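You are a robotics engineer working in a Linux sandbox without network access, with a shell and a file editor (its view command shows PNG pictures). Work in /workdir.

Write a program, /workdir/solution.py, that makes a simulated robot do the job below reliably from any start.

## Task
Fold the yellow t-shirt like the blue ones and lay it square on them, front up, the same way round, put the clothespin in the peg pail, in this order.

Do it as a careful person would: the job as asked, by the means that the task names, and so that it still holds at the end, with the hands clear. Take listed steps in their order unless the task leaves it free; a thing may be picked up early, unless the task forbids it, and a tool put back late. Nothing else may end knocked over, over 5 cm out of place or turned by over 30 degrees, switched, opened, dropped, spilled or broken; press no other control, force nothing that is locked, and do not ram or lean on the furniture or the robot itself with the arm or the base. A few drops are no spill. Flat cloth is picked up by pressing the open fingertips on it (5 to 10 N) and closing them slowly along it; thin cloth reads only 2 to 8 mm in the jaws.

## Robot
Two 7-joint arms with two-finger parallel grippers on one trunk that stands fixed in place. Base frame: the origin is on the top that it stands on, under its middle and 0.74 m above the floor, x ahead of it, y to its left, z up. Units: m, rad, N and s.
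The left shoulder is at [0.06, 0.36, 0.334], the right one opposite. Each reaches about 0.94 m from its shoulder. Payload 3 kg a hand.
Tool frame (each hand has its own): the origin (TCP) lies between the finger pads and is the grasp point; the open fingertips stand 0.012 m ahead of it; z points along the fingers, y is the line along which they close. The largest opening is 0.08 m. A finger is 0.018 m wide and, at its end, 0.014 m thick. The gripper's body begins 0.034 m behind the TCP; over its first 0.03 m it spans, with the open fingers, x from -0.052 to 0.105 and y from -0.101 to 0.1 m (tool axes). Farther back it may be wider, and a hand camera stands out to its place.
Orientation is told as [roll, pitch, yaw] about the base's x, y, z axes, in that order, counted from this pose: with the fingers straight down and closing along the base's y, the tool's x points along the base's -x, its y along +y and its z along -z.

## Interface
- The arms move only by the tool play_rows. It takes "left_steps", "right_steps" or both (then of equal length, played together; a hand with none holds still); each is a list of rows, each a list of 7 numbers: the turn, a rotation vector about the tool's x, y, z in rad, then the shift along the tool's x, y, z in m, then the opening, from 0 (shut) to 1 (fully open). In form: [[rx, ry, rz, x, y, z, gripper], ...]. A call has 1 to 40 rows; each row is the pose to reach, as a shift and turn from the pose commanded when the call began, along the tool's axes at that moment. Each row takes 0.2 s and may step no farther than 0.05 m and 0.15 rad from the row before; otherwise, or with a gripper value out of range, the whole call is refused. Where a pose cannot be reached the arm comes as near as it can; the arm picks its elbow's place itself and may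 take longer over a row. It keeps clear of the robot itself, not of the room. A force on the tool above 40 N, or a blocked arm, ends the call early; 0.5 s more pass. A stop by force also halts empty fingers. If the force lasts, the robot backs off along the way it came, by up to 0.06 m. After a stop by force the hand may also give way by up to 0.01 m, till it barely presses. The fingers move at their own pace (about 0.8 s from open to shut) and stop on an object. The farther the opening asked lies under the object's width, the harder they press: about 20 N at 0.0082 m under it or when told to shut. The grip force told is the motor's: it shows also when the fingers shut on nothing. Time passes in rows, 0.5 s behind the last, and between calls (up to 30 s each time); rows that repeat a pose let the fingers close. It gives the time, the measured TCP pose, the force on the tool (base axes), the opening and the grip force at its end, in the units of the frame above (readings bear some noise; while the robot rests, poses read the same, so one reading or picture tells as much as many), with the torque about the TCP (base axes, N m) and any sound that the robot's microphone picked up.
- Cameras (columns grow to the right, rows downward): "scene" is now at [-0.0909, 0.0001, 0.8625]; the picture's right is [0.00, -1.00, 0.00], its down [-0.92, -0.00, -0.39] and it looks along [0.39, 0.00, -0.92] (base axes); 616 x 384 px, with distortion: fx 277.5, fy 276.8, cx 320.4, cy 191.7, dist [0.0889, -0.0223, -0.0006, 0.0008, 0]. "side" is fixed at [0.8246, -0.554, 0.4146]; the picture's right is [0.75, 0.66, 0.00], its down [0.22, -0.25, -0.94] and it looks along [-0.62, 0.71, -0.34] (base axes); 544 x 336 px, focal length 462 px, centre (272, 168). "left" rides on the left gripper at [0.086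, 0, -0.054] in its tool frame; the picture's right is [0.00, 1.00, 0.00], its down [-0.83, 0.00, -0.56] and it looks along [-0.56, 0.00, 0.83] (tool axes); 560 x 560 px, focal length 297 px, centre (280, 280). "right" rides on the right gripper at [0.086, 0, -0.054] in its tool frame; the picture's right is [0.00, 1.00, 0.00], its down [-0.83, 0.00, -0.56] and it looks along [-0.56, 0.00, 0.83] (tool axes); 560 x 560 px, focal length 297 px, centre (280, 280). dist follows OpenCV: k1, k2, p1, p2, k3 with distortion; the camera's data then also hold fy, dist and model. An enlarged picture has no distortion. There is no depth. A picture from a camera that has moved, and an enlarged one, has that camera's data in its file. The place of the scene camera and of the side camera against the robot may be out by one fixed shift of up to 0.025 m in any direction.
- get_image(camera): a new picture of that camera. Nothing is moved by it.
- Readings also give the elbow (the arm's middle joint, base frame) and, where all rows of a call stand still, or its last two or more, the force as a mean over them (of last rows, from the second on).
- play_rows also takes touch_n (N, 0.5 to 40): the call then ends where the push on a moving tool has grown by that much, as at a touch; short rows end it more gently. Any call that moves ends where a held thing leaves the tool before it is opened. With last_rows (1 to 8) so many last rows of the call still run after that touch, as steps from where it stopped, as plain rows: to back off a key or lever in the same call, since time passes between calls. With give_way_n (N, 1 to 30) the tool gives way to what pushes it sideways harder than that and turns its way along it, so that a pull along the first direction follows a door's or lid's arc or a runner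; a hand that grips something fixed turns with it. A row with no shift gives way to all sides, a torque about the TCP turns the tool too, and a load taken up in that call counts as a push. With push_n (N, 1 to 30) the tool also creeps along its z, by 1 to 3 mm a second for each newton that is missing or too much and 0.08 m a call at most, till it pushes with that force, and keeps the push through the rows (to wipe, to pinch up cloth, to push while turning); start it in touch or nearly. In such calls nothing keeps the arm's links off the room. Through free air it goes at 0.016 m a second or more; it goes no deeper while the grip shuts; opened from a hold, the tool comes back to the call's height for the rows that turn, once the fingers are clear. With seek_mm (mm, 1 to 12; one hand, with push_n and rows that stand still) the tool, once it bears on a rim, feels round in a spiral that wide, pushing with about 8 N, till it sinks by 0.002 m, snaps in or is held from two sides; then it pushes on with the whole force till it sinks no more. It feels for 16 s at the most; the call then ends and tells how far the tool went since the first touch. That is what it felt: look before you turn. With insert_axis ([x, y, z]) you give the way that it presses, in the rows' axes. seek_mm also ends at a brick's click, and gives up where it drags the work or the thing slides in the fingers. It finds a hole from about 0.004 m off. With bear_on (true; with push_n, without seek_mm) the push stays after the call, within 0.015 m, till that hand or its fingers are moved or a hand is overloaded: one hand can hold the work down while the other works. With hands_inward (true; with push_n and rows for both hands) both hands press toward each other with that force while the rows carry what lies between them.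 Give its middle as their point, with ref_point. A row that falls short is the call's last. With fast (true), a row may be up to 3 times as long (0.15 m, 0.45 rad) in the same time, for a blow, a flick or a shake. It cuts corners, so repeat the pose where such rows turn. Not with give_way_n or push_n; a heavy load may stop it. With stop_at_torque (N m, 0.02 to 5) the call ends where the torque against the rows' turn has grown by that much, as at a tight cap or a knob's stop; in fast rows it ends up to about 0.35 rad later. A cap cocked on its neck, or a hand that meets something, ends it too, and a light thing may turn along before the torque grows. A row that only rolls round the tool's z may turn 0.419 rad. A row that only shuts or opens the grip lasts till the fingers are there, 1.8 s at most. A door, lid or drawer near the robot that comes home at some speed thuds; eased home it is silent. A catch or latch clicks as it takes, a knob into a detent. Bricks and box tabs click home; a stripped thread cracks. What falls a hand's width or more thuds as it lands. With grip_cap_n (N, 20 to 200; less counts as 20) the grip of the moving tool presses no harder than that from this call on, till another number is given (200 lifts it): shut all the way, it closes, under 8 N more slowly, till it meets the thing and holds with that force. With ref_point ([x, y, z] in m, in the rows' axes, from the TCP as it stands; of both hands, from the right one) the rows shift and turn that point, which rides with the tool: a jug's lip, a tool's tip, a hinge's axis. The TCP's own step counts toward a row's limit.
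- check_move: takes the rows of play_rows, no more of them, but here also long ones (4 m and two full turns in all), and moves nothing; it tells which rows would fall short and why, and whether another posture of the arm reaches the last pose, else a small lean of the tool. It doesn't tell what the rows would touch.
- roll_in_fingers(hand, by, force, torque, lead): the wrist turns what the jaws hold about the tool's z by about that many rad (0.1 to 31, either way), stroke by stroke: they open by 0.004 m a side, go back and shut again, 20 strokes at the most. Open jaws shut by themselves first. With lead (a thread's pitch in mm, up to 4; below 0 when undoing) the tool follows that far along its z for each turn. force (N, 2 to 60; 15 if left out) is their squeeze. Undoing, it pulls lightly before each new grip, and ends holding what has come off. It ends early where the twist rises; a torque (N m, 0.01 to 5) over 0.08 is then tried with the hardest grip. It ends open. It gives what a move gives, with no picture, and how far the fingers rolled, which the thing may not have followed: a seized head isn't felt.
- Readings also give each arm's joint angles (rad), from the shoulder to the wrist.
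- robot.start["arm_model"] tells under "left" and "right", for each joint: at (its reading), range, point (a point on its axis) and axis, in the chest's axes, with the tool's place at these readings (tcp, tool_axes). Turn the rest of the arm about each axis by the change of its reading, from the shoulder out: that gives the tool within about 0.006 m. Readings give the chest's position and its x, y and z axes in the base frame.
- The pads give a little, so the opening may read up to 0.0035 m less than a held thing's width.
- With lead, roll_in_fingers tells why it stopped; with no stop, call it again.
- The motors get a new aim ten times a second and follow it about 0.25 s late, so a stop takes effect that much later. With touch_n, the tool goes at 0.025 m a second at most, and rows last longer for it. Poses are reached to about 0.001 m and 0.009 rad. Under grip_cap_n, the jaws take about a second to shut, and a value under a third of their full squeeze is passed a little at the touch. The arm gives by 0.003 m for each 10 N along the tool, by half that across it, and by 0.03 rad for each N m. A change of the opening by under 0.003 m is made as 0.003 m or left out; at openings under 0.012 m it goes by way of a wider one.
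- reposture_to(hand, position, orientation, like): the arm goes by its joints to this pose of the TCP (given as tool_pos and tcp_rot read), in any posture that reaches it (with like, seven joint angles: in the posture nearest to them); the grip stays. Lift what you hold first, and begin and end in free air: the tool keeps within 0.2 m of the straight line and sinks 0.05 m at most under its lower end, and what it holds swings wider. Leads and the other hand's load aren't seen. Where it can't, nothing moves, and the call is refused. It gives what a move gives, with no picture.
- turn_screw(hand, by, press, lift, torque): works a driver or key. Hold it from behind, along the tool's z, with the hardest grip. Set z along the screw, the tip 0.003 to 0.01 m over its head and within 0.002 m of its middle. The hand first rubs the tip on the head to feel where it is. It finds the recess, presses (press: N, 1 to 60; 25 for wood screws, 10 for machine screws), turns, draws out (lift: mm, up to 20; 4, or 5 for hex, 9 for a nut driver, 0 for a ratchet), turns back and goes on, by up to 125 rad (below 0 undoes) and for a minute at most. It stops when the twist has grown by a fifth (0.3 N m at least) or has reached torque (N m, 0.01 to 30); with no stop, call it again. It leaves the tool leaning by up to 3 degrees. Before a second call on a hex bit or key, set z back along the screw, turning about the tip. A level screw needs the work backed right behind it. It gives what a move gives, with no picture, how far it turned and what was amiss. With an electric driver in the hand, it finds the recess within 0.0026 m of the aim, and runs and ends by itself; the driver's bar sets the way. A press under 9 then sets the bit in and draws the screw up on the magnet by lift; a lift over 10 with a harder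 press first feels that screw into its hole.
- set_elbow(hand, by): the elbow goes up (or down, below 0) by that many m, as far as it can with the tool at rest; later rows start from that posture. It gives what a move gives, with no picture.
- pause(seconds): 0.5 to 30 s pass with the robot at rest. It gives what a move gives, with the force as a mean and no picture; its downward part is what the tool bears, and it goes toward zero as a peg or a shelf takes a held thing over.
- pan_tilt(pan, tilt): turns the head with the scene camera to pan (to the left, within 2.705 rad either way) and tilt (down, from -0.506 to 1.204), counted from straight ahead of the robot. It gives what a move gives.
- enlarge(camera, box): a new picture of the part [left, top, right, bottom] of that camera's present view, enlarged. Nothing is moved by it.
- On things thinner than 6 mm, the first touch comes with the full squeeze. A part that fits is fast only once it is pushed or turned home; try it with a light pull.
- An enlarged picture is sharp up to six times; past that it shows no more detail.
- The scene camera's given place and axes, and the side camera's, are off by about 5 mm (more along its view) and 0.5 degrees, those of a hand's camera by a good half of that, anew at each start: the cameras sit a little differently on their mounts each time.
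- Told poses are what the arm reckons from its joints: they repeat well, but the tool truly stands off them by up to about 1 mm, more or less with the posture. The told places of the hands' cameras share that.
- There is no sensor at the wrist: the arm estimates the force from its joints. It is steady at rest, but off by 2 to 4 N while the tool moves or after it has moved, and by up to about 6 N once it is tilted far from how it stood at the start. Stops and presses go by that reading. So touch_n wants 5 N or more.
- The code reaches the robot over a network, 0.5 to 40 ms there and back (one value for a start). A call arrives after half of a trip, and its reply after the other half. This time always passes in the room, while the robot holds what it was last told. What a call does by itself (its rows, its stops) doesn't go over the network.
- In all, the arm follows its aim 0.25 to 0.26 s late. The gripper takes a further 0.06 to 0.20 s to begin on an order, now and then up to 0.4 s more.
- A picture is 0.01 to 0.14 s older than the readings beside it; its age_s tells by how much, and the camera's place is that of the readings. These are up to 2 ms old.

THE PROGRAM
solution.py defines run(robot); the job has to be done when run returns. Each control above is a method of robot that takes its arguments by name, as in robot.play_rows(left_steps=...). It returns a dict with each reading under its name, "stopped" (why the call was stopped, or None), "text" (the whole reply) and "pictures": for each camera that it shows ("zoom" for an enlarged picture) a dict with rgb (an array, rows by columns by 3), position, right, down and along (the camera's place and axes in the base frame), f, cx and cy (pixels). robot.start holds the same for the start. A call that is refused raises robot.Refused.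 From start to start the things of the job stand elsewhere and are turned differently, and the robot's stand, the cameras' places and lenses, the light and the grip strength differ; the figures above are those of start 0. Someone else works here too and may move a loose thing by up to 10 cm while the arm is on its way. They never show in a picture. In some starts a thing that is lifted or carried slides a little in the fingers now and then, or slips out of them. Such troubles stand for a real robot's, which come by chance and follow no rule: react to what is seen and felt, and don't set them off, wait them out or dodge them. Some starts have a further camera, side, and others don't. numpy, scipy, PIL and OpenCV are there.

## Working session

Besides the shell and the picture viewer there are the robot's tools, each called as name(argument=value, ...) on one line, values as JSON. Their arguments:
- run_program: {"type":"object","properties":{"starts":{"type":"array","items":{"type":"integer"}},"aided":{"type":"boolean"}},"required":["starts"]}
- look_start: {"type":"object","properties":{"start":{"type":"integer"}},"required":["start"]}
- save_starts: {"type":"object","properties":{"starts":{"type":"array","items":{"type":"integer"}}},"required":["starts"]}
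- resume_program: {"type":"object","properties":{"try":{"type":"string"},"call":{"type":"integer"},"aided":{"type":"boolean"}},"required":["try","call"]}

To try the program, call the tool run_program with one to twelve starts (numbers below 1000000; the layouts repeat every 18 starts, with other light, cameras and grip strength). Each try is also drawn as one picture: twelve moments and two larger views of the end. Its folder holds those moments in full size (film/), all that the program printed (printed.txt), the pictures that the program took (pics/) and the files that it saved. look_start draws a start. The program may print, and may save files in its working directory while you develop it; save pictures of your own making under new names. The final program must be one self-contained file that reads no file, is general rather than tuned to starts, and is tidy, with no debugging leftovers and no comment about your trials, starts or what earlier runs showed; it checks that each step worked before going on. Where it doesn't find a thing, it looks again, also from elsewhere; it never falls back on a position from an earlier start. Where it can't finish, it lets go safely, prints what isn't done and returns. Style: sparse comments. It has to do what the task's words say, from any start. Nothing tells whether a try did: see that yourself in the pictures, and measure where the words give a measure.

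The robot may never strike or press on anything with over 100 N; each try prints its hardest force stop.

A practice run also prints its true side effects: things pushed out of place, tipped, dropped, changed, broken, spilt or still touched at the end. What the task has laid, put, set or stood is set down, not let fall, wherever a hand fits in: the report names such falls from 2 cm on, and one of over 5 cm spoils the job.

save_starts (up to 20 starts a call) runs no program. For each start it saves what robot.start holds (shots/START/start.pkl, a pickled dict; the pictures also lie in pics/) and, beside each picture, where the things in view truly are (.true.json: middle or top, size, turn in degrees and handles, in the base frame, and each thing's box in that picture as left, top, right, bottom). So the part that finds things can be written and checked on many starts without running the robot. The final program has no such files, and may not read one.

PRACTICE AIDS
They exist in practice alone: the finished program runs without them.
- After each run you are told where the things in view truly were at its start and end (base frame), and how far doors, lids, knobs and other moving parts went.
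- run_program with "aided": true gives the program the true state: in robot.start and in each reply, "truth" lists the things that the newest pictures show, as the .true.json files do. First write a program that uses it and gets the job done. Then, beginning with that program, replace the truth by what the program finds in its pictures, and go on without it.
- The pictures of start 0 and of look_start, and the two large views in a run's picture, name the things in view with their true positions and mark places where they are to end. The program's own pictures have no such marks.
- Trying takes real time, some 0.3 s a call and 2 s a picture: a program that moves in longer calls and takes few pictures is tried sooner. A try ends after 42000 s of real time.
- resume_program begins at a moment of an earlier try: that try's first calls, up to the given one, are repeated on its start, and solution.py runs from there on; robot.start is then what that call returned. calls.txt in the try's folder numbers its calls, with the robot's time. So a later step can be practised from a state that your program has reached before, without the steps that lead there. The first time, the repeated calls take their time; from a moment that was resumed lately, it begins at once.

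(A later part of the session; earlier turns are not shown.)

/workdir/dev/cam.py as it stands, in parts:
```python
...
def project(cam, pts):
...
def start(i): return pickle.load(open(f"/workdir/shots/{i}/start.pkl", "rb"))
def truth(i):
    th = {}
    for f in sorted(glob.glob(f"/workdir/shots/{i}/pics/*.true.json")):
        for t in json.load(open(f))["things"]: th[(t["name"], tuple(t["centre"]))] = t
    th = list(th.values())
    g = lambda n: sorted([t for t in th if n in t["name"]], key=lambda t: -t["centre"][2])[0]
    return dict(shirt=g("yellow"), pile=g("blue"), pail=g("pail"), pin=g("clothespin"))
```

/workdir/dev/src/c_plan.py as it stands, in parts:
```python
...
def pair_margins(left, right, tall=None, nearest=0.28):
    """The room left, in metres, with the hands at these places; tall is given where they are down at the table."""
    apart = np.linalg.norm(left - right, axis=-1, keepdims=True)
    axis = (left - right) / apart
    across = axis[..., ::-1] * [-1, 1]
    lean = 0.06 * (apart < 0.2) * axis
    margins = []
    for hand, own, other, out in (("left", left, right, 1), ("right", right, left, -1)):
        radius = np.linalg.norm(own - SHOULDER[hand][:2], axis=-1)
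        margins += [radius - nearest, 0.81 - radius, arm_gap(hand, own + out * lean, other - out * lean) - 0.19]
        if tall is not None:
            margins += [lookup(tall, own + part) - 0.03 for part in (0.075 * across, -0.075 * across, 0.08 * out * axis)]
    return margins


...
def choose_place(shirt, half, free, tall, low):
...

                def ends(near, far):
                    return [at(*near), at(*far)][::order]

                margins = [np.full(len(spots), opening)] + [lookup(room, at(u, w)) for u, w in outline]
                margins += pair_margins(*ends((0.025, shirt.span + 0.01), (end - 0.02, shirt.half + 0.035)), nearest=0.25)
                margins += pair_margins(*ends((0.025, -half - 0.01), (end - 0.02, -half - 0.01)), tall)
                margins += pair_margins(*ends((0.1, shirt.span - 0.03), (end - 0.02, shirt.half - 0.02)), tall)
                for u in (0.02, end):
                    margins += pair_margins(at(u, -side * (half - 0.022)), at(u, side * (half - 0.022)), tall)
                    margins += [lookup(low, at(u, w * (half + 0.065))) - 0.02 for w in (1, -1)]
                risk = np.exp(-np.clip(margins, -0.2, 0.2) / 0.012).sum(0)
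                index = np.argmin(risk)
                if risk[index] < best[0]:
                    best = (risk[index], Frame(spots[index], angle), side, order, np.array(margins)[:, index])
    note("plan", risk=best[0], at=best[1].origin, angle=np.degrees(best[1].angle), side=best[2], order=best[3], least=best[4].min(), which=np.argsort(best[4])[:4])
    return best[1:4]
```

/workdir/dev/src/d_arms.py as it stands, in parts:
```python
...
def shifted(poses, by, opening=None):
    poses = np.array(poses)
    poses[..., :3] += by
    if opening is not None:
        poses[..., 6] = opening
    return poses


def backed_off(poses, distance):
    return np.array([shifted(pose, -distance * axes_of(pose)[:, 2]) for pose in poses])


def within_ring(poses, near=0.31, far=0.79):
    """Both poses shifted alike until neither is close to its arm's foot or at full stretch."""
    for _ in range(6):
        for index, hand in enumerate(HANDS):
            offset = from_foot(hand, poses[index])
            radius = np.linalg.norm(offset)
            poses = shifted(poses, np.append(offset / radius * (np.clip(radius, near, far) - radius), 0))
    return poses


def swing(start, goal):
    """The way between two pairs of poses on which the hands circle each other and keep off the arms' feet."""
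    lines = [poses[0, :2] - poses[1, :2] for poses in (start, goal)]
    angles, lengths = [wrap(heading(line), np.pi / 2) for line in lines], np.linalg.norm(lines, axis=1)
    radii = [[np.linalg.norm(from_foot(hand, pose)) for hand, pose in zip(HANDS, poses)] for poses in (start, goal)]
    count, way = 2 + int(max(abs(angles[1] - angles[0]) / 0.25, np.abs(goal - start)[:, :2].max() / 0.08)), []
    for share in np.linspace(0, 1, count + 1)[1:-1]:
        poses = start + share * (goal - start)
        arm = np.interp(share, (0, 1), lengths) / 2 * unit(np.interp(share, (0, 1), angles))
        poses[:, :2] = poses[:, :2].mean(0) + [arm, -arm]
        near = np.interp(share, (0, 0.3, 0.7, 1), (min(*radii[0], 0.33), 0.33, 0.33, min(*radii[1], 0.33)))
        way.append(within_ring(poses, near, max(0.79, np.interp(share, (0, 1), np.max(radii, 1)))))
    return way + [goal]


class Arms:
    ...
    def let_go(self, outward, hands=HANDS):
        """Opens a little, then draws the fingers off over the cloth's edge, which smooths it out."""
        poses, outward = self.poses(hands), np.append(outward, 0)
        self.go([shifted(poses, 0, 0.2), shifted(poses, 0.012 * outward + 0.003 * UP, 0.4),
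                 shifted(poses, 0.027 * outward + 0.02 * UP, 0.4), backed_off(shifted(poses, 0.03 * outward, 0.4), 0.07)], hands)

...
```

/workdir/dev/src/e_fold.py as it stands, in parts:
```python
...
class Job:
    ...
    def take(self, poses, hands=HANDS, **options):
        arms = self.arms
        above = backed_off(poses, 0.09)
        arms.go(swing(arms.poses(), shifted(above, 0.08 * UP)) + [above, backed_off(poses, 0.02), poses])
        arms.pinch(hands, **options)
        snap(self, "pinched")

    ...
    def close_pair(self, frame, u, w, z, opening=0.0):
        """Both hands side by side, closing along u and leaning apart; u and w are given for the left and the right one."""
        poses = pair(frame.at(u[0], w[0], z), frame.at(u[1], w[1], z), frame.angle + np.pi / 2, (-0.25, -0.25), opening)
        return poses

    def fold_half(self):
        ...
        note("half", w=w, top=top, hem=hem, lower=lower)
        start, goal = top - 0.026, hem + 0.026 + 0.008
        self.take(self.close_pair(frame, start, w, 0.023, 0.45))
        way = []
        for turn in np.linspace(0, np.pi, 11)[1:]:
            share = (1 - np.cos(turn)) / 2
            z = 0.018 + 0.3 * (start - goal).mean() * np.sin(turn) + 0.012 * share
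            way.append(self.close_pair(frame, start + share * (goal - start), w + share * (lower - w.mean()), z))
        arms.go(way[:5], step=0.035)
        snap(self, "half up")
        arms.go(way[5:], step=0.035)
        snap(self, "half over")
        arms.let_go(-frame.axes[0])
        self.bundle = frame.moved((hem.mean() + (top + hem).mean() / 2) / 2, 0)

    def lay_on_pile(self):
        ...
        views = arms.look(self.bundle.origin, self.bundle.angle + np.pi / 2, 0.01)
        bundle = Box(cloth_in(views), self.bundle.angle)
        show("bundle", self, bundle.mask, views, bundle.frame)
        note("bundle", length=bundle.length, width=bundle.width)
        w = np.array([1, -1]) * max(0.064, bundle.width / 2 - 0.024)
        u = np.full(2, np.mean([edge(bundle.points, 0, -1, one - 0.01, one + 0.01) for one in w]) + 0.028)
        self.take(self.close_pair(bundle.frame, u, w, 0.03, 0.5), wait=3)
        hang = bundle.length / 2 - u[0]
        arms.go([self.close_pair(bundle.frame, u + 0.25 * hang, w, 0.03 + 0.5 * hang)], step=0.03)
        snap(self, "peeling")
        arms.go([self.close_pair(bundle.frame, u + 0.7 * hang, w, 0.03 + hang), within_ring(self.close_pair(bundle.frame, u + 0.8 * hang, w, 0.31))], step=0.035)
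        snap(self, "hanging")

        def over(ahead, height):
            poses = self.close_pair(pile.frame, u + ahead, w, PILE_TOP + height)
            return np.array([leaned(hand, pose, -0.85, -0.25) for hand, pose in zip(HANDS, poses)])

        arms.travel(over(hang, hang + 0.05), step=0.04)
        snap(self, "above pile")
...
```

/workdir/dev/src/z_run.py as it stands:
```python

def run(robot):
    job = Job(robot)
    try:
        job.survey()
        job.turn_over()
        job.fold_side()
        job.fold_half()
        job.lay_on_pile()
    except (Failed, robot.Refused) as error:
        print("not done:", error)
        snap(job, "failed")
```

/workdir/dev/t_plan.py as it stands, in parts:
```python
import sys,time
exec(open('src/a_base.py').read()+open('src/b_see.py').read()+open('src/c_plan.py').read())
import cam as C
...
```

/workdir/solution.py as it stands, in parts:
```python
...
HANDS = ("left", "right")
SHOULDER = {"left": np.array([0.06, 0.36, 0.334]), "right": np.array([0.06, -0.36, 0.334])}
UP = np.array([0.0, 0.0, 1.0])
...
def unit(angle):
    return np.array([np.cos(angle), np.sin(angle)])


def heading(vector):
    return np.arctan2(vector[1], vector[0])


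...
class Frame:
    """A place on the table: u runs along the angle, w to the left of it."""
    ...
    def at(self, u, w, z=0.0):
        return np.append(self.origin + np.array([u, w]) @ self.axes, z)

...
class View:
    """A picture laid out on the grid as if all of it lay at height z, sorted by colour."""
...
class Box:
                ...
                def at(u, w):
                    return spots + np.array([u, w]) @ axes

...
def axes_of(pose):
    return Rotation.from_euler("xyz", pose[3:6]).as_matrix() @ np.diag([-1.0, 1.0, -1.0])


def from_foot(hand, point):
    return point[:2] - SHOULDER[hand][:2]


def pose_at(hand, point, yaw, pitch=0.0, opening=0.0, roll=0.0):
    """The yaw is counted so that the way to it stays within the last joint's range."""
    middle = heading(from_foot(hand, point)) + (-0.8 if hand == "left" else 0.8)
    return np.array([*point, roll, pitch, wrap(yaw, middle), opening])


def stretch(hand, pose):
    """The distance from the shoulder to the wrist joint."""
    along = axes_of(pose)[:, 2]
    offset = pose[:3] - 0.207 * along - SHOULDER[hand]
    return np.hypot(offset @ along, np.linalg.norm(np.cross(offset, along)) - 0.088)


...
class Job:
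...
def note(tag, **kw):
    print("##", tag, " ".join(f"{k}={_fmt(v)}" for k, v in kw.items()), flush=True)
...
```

```bash
cd /workdir/dev; cat > mock.py <<'E'
import sys, os, io, contextlib, numpy as np, cv2
import cam as C
from scipy.spatial.transform import Rotation as Rot
src=open('/workdir/solution.py').read(); M={}; exec(compile(src,'solution.py','exec'),M)
globals().update({k:v for k,v in M.items() if not k.startswith('__')})
M['snap']=lambda *a:None; M['show']=lambda *a:None; M['trace']=lambda *a:None
HALF=[(0,0),(-.012,.062),(.03,.155),(.088,.252),(.175,.207),(.16,.166),(.435,.1665)]
class Mock:
    class Refused(Exception): pass
    def __init__(s,i):
        s.start=C.start(i); s.t=C.truth(i); s.st={k:v for k,v in s.start.items() if k!='pictures'}; s.time=0
        c=np.array(s.t['shirt']['own_corners']); n=np.array(s.t['shirt']['neck']); f=Frame(n,heading((c[0]+c[1])/2-n))
        s.cloth=[f.at(u,w,0.003) for u,w in HALF]+[f.at(u,-w,0.003) for u,w in HALF[::-1]]
        s.pile=Frame(s.t['pile']['centre'],np.radians(s.t['pile']['yaw']-90))
        v=View(s.start['pictures']['scene'],0); s.B=s.t['shirt']['neck'][1]>0.1
        s.worst={h:[9,0] for h in HANDS}; s.stage=''; s.log=[]; s.head=s.start['pictures']['scene']
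    def cam(s,name):
        if name=='scene': c=dict(s.head)
        else:
            R=axes_of(np.r_[0,0,0,s.st[name+'_tcp_rot']]); p=np.array(s.st[name+'_tool_pos'])
            c=dict(position=p+R@[0.086,0,-0.054],right=R@[0,1,0],down=R@[-0.829,0,-0.559],along=R@[-0.559,0,0.829],f=297,cx=280,cy=280,rgb=np.zeros((560,560,3)))
        im=np.zeros(c['rgb'].shape,np.uint8); im[:]=(170,160,150)
        def poly(P,col):
            P=np.array(P,float); P=np.vstack([np.linspace(a,b,30) for a,b in zip(P,np.roll(P,-1,0))])
            d=P-c['position']; dep=np.maximum(d@c['along'],0.02)
            px=project(c,P) if c.get('dist') is not None else np.stack([280+297*(d@c['right'])/dep,280+297*(d@c['down'])/dep],-1)-0.5
            px=px[~((px[:,0]==-9)&(px[:,1]==-9))]
            if len(px)>2: cv2.fillPoly(im,[np.round(px*16).astype(np.int32)],col,cv2.LINE_AA,4)
        T=Frame((0,0),np.radians(-46)) if s.B else Frame((0,0),0)
        poly([T.at(u,w) for u,w in ([(-.35,-.5),(.41,-.5),(.41,1),(-.35,1)] if s.B else [(-.09,-.72),(.665,-.72),(.665,.58),(-.09,.58)])],(105,130,112))
        poly([s.pile.at(a*.11,b*.087,0.04) for a,b in [(1,1),(1,-1),(-1,-1),(-1,1)]],(75,105,145))
        poly([s.pile.at(-.075+.015*np.cos(a),.04*np.sin(a),0.04) for a in np.arange(0,6.28,.5)],(45,65,90))
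        pc=s.t['pail']['centre']
        for z in np.linspace(0,.085,9): poly([[pc[0]+(.045+z*.176)*np.cos(a),pc[1]+(.045+z*.176)*np.sin(a),z] for a in np.arange(0,6.28,.3)],(180,175,168))
        pf=Frame(s.t['pin']['centre'],np.radians(s.t['pin']['yaw']))
        poly([pf.at(a*.036,b*.006,0.008) for a,b in [(1,1),(1,-1),(-1,-1),(-1,1)]],(170,125,85))
        poly(s.cloth,(200,160,65)); c['rgb']=im; return c
    def get_image(s,camera): return dict(s.st,pictures={camera:s.cam(camera)})
    def play_rows(s,left_steps=None,right_steps=None,**kw):
        st=dict(s.st); seq={}
        for h,rows in (('left',left_steps),('right',right_steps)):
            p0=np.array(st[h+'_tool_pos']); R0=axes_of(np.r_[0,0,0,st[h+'_tcp_rot']])
            if not rows: seq[h]=[np.r_[p0,st[h+'_tcp_rot'],0]]*40; continue
            assert len(rows)<=40; n=len(rows); pp,RR=p0,R0; seq[h]=[]
            for r in rows:
                p=p0+R0@r[3:6]; R=R0@Rot.from_rotvec(r[:3]).as_matrix()
                assert np.linalg.norm(p-pp)<=0.05 and Rot.from_matrix(RR.T@R).magnitude()<=0.15,(h,np.linalg.norm(p-pp),Rot.from_matrix(RR.T@R).magnitude())
                pp,RR=p,R; e=Rot.from_matrix(R@np.diag([-1.,1,-1])).as_euler('xyz'); P=np.r_[p,e,r[6]]; seq[h].append(P)
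                d=stretch(h,P); rad=np.linalg.norm(from_foot(h,P)); rel=np.degrees(pose_at(h,p,e[2])[5]-heading(from_foot(h,P)))*(1 if h=='right' else -1)
                if d<0.225 or d>0.712 or rel<-110 or rel>200: s.log.append((s.stage,h,round(d,3),round(rad,3),round(rel),P[:6].round(2).tolist()))
            st[h+'_tool_pos']=list(p); st[h+'_tcp_rot']=list(e); st[h+'_opening']=max(0.005,r[6]*0.08)
        for a,b in list(zip(seq['left'],seq['right']))[:n]:
            g=min(np.linalg.norm(a[:3]-0.25*axes_of(a)[:,2]-b[:3]+0.25*axes_of(b)[:,2])-0.235,np.linalg.norm(a[:3]-b[:3])-0.12)
            if g<0: s.log.append((s.stage,'hands',round(g,3)))
        s.time+=0.2*n+0.5; st['time']=s.time; s.st=st; return st
def test(i):
    r=Mock(i); job=Job(r)
    def stage(n): r.stage=n; t=r.time; getattr(job,n)(); return round(r.time-t,1)
    T=[stage('survey'),stage('turn_over')]
    f,sd,h=job.strip,job.side,job.half
    r.cloth=[f.at(u,sd*w,0.003) for u,w in HALF+[(.435,-h),(0.003,-h),(-.012,-.062)]]
    T+=[stage('fold_side')]
    r.cloth=[f.at(u,w,0.005) for u,w in [(0,0),(-.012,.062),(.003,h),(.435,h),(.435,-h),(.003,-h),(-.012,-.062)]]
    T+=[stage('fold_half')]
    r.cloth=[f.at(u,w,0.01) for u,w in [(.215,h),(.435,h),(.435,-h),(.215,-h)]]
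    go=job.arms.let_go
    def lg(*a,**k):
        r.cloth=[r.pile.at(a_*.11,b*h,0.055) for a_,b in [(1,1),(1,-1),(-1,-1),(-1,1)]]; return go(*a,**k)
    job.arms.let_go=lg
    T+=[stage('lay_on_pile')]
    print(i,'times',T)
    seen={}
    for l in r.log: seen.setdefault(l[:2],[]).append(l)
    for k,v in seen.items(): print('    ',len(v),min(v,key=lambda l:l[2]) if v[0][2]<0.5 else max(v,key=lambda l:l[2]))
    return r,job
if __name__=='__main__':
    if len(sys.argv)>2 or len(sys.argv)==1: M['note']=lambda tag,**k: (note(tag,**k) if tag=='plan' else None)
    for i in ([int(a) for a in sys.argv[1:]] or range(18)): test(i)
E
python3 mock.py 0
```

```text
## plan risk=1.404 at=[0.59, -0.27] angle=140.000 side=1 order=-1 least=0.016 which=[48  1 28 74]
## side sleeve=[0.097, 0.226] hem=[0.415, 0.148]
## half w=[0.07, -0.07] top=[0.229, 0.229] hem=[-0.217, -0.218] lower=-0.000
## bundle length=0.222 width=0.185
## laid length=0.222 width=0.186 off=[-0.0, -0.0] turn=0.000
0 times [6.0, 21.1, 11.7, 14.2, 22.9]
     4 ('turn_over', 'right', np.float64(0.204), np.float64(0.275), -60, [0.17, -0.11, 0.1, -0.0, 0.15, 0.12])
     2 ('fold_side', 'right', np.float64(0.225), np.float64(0.312), 144, [0.37, -0.38, 0.15, 0.0, 0.0, 2.44])
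     7 ('fold_half', 'left', np.float64(0.716), np.float64(0.798), 85, [0.62, -0.21, 0.02, 0.0, -0.25, -2.27])
     10 ('fold_half', 'right', np.float64(0.206), np.float64(0.333), -15, [0.2, -0.06, 0.1, 0.0, -0.25, 0.87])
     12 ('lay_on_pile', 'right', np.float64(0.189), np.float64(0.324), -11, [0.22, -0.08, 0.16, -0.0, -0.25, 0.87])
```

```bash
cd /workdir/dev; python3 - <<'E'
s=open('src/c_plan.py').read()
s=s.replace("""        radius = np.linalg.norm(own - SHOULDER[hand][:2], axis=-1)
        margins += [radius - nearest, 0.81 - radius,""","""        radius = np.linalg.norm(own + out * lean - SHOULDER[hand][:2], axis=-1)
        margins += [radius - nearest, 0.8 - radius,""")
s=s.replace("lean = 0.06 * (apart < 0.2) * axis","lean = 0.055 * (apart < 0.2) * axis")
open('src/c_plan.py','w').write(s)
s=open('src/d_arms.py').read()
a=s.index("def within_ring"); b=s.index("def swing")
s=s[:a]+'''def within_reach(poses, near=0.31):
    """Both poses shifted alike until neither is close to its arm's foot, folded up or at full stretch."""
    for _ in range(8):
        for index, hand in enumerate(HANDS):
            offset, length = from_foot(hand, poses[index]), stretch(hand, poses[index])
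            push = max(near - np.linalg.norm(offset), 0.24 - length, 0) - max(length - 0.705, 0)
            poses = shifted(poses, np.append(push * unit(heading(offset)), 0))
    return poses


'''+s[b:]
s=s.replace("way.append(within_ring(poses, near, max(0.79, np.interp(share, (0, 1), np.max(radii, 1)))))","way.append(within_reach(poses, near))")
s=s.replace("within_ring","within_reach")
s=s.replace("""backed_off(shifted(poses, 0.03 * outward, 0.4), 0.07)], hands)""","""within_reach(shifted(poses, 0.025 * outward + 0.07 * UP, 0.4), 0)], hands)""")
open('src/d_arms.py','w').write(s)
s=open('src/e_fold.py').read()
s=s.replace("within_ring","within_reach")
s=s.replace("""        above = backed_off(poses, 0.09)
        arms.go(swing(arms.poses(), shifted(above, 0.08 * UP)) + [above, backed_off(poses, 0.02), poses])""","""        above = [within_reach(shifted(poses, height * UP), near) for height, near in ((0.18, 0.3), (0.09, 0), (0.03, 0))]
        arms.go(swing(arms.poses(), above[0]) + above[1:] + [shifted(poses, 0.008 * UP), poses])""")
s=s.replace("[self.close_pair(bundle.frame, u + 0.7 * hang, w, 0.03 + hang), ","[within_reach(self.close_pair(bundle.frame, u + 0.7 * hang, w, 0.03 + hang)), ")
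open('src/e_fold.py','w').write(s)
E
cat > mk.sh <<'E'
#!/bin/bash
cd /workdir/dev; cat src/[a-x]_*.py src/y_debug.py ${1:-src/z_run.py} > ../solution.py
E
./mk.sh; python3 mock.py | sed 's/np.float64//g'
```

```text
## plan risk=1.823 at=[0.59, -0.27] angle=140.000 side=1 order=-1 least=0.009 which=[48 67  1 28]
0 times [6.0, 21.3, 11.9, 14.4, 23.1]
     7 ('fold_half', 'left', (0.716), (0.798), 85, [0.62, -0.21, 0.02, 0.0, -0.25, -2.27])
     8 ('fold_half', 'right', (0.207), (0.34), 4, [0.3, -0.12, 0.12, 0.0, -0.25, 0.87])
     5 ('lay_on_pile', 'right', (0.207), (0.341), -2, [0.27, -0.09, 0.13, -0.0, -0.25, 0.87])
## plan risk=0.977 at=[0.6, -0.22] angle=145.000 side=1 order=-1 least=0.014 which=[ 1 40 28 67]
1 times [6.4, 21.7, 11.9, 14.4, 22.9]
     2 ('fold_half', 'right', (0.223), (0.356), 6, [0.3, -0.09, 0.12, -0.0, -0.25, 0.96])
     3 ('lay_on_pile', 'right', (0.22), (0.356), 4, [0.28, -0.08, 0.15, 0.0, -0.25, 0.96])
     1 ('lay_on_pile', 'left', (0.216), (0.319), 63, [0.37, 0.28, 0.09, 0.0, -0.25, -1.36])
## plan risk=1.150 at=[0.59, 0.21] angle=-135.000 side=-1 order=1 least=0.003 which=[ 0 35 44 54]
2 times [6.8, 19.3, 11.9, 14.4, 26.9]
## plan risk=0.879 at=[0.59, -0.22] angle=140.000 side=1 order=-1 least=0.015 which=[ 0 40  1 74]
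3 times [6.2, 21.9, 11.9, 14.4, 23.1]
## plan risk=0.994 at=[0.59, -0.23] angle=140.000 side=1 order=-1 least=0.010 which=[ 0  1 40 41]
4 times [6.8, 21.7, 11.9, 14.2, 25.1]
     4 ('lay_on_pile', 'right', (0.736), (0.912), 46, [0.61, 0.37, 0.29, 0.0, -0.85, 1.72])
## plan risk=1.184 at=[0.59, -0.26] angle=140.000 side=1 order=-1 least=0.015 which=[48  1  0 40]
5 times [6.4, 21.3, 11.9, 14.4, 23.5]
     5 ('fold_half', 'right', (0.214), (0.348), 3, [0.3, -0.11, 0.12, 0.0, -0.25, 0.87])
     4 ('lay_on_pile', 'right', (0.215), (0.35), -3, [0.27, -0.08, 0.13, -0.0, -0.25, 0.87])
## plan risk=1.193 at=[0.59, -0.26] angle=140.000 side=1 order=-1 least=0.015 which=[48  1  0 40]
6 times [6.2, 21.9, 11.9, 14.2, 23.5]
     5 ('fold_half', 'right', (0.214), (0.348), 3, [0.3, -0.11, 0.12, 0.0, -0.25, 0.87])
     4 ('lay_on_pile', 'right', (0.215), (0.35), -3, [0.27, -0.08, 0.13, 0.0, -0.25, 0.87])
     3 ('lay_on_pile', 'left', (0.202), (0.28), 89, [0.34, 0.35, 0.09, 0.0, -0.31, -1.57])
## plan risk=0.410 at=[0.61, 0.2] angle=-140.000 side=-1 order=1 least=0.019 which=[ 0 54  1 46]
7 times [7.8, 20.1, 11.9, 14.4, 28.5]
     3 ('lay_on_pile', 'left', (0.735), (0.774), 124, [0.83, 0.37, 0.29, 0.0, -0.25, -2.15])
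     4 ('lay_on_pile', 'right', (0.719), (0.928), 16, [0.76, 0.25, 0.29, 0.0, -0.85, 0.99])
## plan risk=0.606 at=[0.59, -0.22] angle=140.000 side=1 order=-1 least=0.020 which=[ 1 40 41 28]
8 times [6.0, 21.5, 11.9, 14.2, 23.5]
## plan risk=2.099 at=[0.59, -0.26] angle=140.000 side=1 order=-1 least=-0.000 which=[ 0 48  1 28]
9 times [6.4, 21.9, 11.9, 14.4, 23.9]
     5 ('fold_half', 'right', (0.214), (0.348), 3, [0.3, -0.11, 0.12, 0.0, -0.25, 0.87])
     4 ('lay_on_pile', 'right', (0.215), (0.35), -3, [0.27, -0.08, 0.13, -0.0, -0.25, 0.87])
## plan risk=0.626 at=[0.61, 0.2] angle=-140.000 side=-1 order=1 least=0.011 which=[ 0 54 59 46]
10 times [6.8, 19.9, 11.9, 14.4, 28.1]
     8 ('lay_on_pile', 'right', (0.752), (0.935), -32, [0.49, 0.47, 0.09, -0.0, -0.85, 0.53])
## plan risk=0.777 at=[0.61, 0.2] angle=-140.000 side=-1 order=1 least=0.007 which=[ 0 54 46  1]
11 times [7.8, 20.3, 11.9, 14.4, 26.5]
     12 ('lay_on_pile', 'right', (0.752), (0.957), 24, [0.76, 0.29, 0.29, 0.0, -0.85, 1.17])
## plan risk=0.765 at=[0.59, -0.22] angle=140.000 side=1 order=-1 least=0.018 which=[ 1 40  0 41]
12 times [6.4, 20.7, 11.9, 14.4, 23.5]
## plan risk=0.514 at=[0.61, 0.2] angle=-140.000 side=-1 order=1 least=0.015 which=[ 0 54  1 46]
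13 times [7.8, 19.3, 11.9, 14.4, 27.1]
     1 ('lay_on_pile', 'right', (0.713), (0.892), -27, [0.56, 0.38, 0.09, -0.0, -0.7, 0.51])
## plan risk=0.998 at=[0.6, -0.21] angle=145.000 side=1 order=-1 least=0.017 which=[ 1 40  0 74]
14 times [6.4, 21.7, 11.9, 14.4, 23.1]
## plan risk=0.760 at=[0.6, 0.2] angle=-140.000 side=-1 order=1 least=0.009 which=[ 0 46 59 54]
15 times [6.8, 19.5, 11.9, 14.4, 26.3]
## plan risk=1.374 at=[0.61, 0.2] angle=-140.000 side=-1 order=1 least=-0.002 which=[ 0 54  1 46]
16 times [8.0, 19.3, 11.9, 14.4, 28.3]
     5 ('lay_on_pile', 'left', (0.739), (0.778), 124, [0.84, 0.32, 0.29, 0.0, -0.25, -2.22])
## plan risk=1.477 at=[0.6, -0.19] angle=145.000 side=1 order=-1 least=0.005 which=[ 0  1 40 74]
17 times [6.2, 21.7, 11.9, 14.4, 22.3]
```

```bash
cd /workdir/dev; python3 - <<'E'
s=open('src/c_plan.py').read()
s=s.replace("""                for u in (0.02, end):
""","""                margins += pair_margins(at(0.85 * end, -side * (half - 0.022)), at(0.85 * end, side * (half - 0.022)), nearest=0.3)
                for u in (0.02, end):
""")
open('src/c_plan.py','w').write(s)
s=open('src/e_fold.py').read()
s=s.replace("        arms.go(way[:5], step=0.035)","        way[3:-1] = [within_reach(poses, 0) for poses in way[3:-1]]\n        arms.go(way[:5], step=0.035)")
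s=s.replace("arms.go([self.close_pair(bundle.frame, u + 0.25 * hang, w, 0.03 + 0.5 * hang)], step=0.03)","arms.go([within_reach(self.close_pair(bundle.frame, u + 0.25 * hang, w, 0.03 + 0.5 * hang), 0)], step=0.03)")
open('src/e_fold.py','w').write(s)
E
./mk.sh; python3 mock.py 0 8 12 3 14 2 15 7 | sed 's/np.float64//g'
```

```text
## plan risk=3.301 at=[0.6, -0.26] angle=140.000 side=1 order=-1 least=0.001 which=[50 80 54  1]
0 times [6.0, 21.1, 11.9, 14.4, 23.1]
     7 ('fold_half', 'left', (0.717), (0.799), 86, [0.63, -0.2, 0.02, 0.0, -0.25, -2.27])
## plan risk=0.713 at=[0.59, -0.22] angle=140.000 side=1 order=-1 least=0.020 which=[ 1 40 50 41]
8 times [6.0, 21.5, 11.9, 14.2, 23.5]
## plan risk=0.839 at=[0.59, -0.21] angle=140.000 side=1 order=-1 least=0.018 which=[ 1  0 40 41]
12 times [6.4, 20.7, 11.9, 14.4, 23.5]
## plan risk=0.958 at=[0.59, -0.21] angle=140.000 side=1 order=-1 least=0.015 which=[ 0 40  1 80]
3 times [6.2, 21.9, 11.9, 14.4, 23.1]
## plan risk=1.232 at=[0.6, -0.19] angle=145.000 side=1 order=-1 least=0.014 which=[40  1  0 50]
14 times [6.4, 21.7, 11.9, 14.4, 22.3]
## plan risk=1.175 at=[0.59, 0.21] angle=-135.000 side=-1 order=1 least=0.003 which=[ 0 35 44 60]
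2 times [6.8, 19.3, 11.9, 14.4, 26.9]
## plan risk=0.787 at=[0.6, 0.19] angle=-140.000 side=-1 order=1 least=0.009 which=[ 0 46 65  1]
15 times [6.8, 19.1, 11.9, 14.4, 26.3]
## plan risk=0.437 at=[0.61, 0.2] angle=-140.000 side=-1 order=1 least=0.019 which=[ 0 60  1 46]
7 times [7.8, 20.1, 11.9, 14.4, 28.5]
     3 ('lay_on_pile', 'left', (0.735), (0.774), 124, [0.83, 0.37, 0.29, 0.0, -0.25, -2.15])
     4 ('lay_on_pile', 'right', (0.719), (0.928), 16, [0.76, 0.25, 0.29, 0.0, -0.85, 0.99])
```

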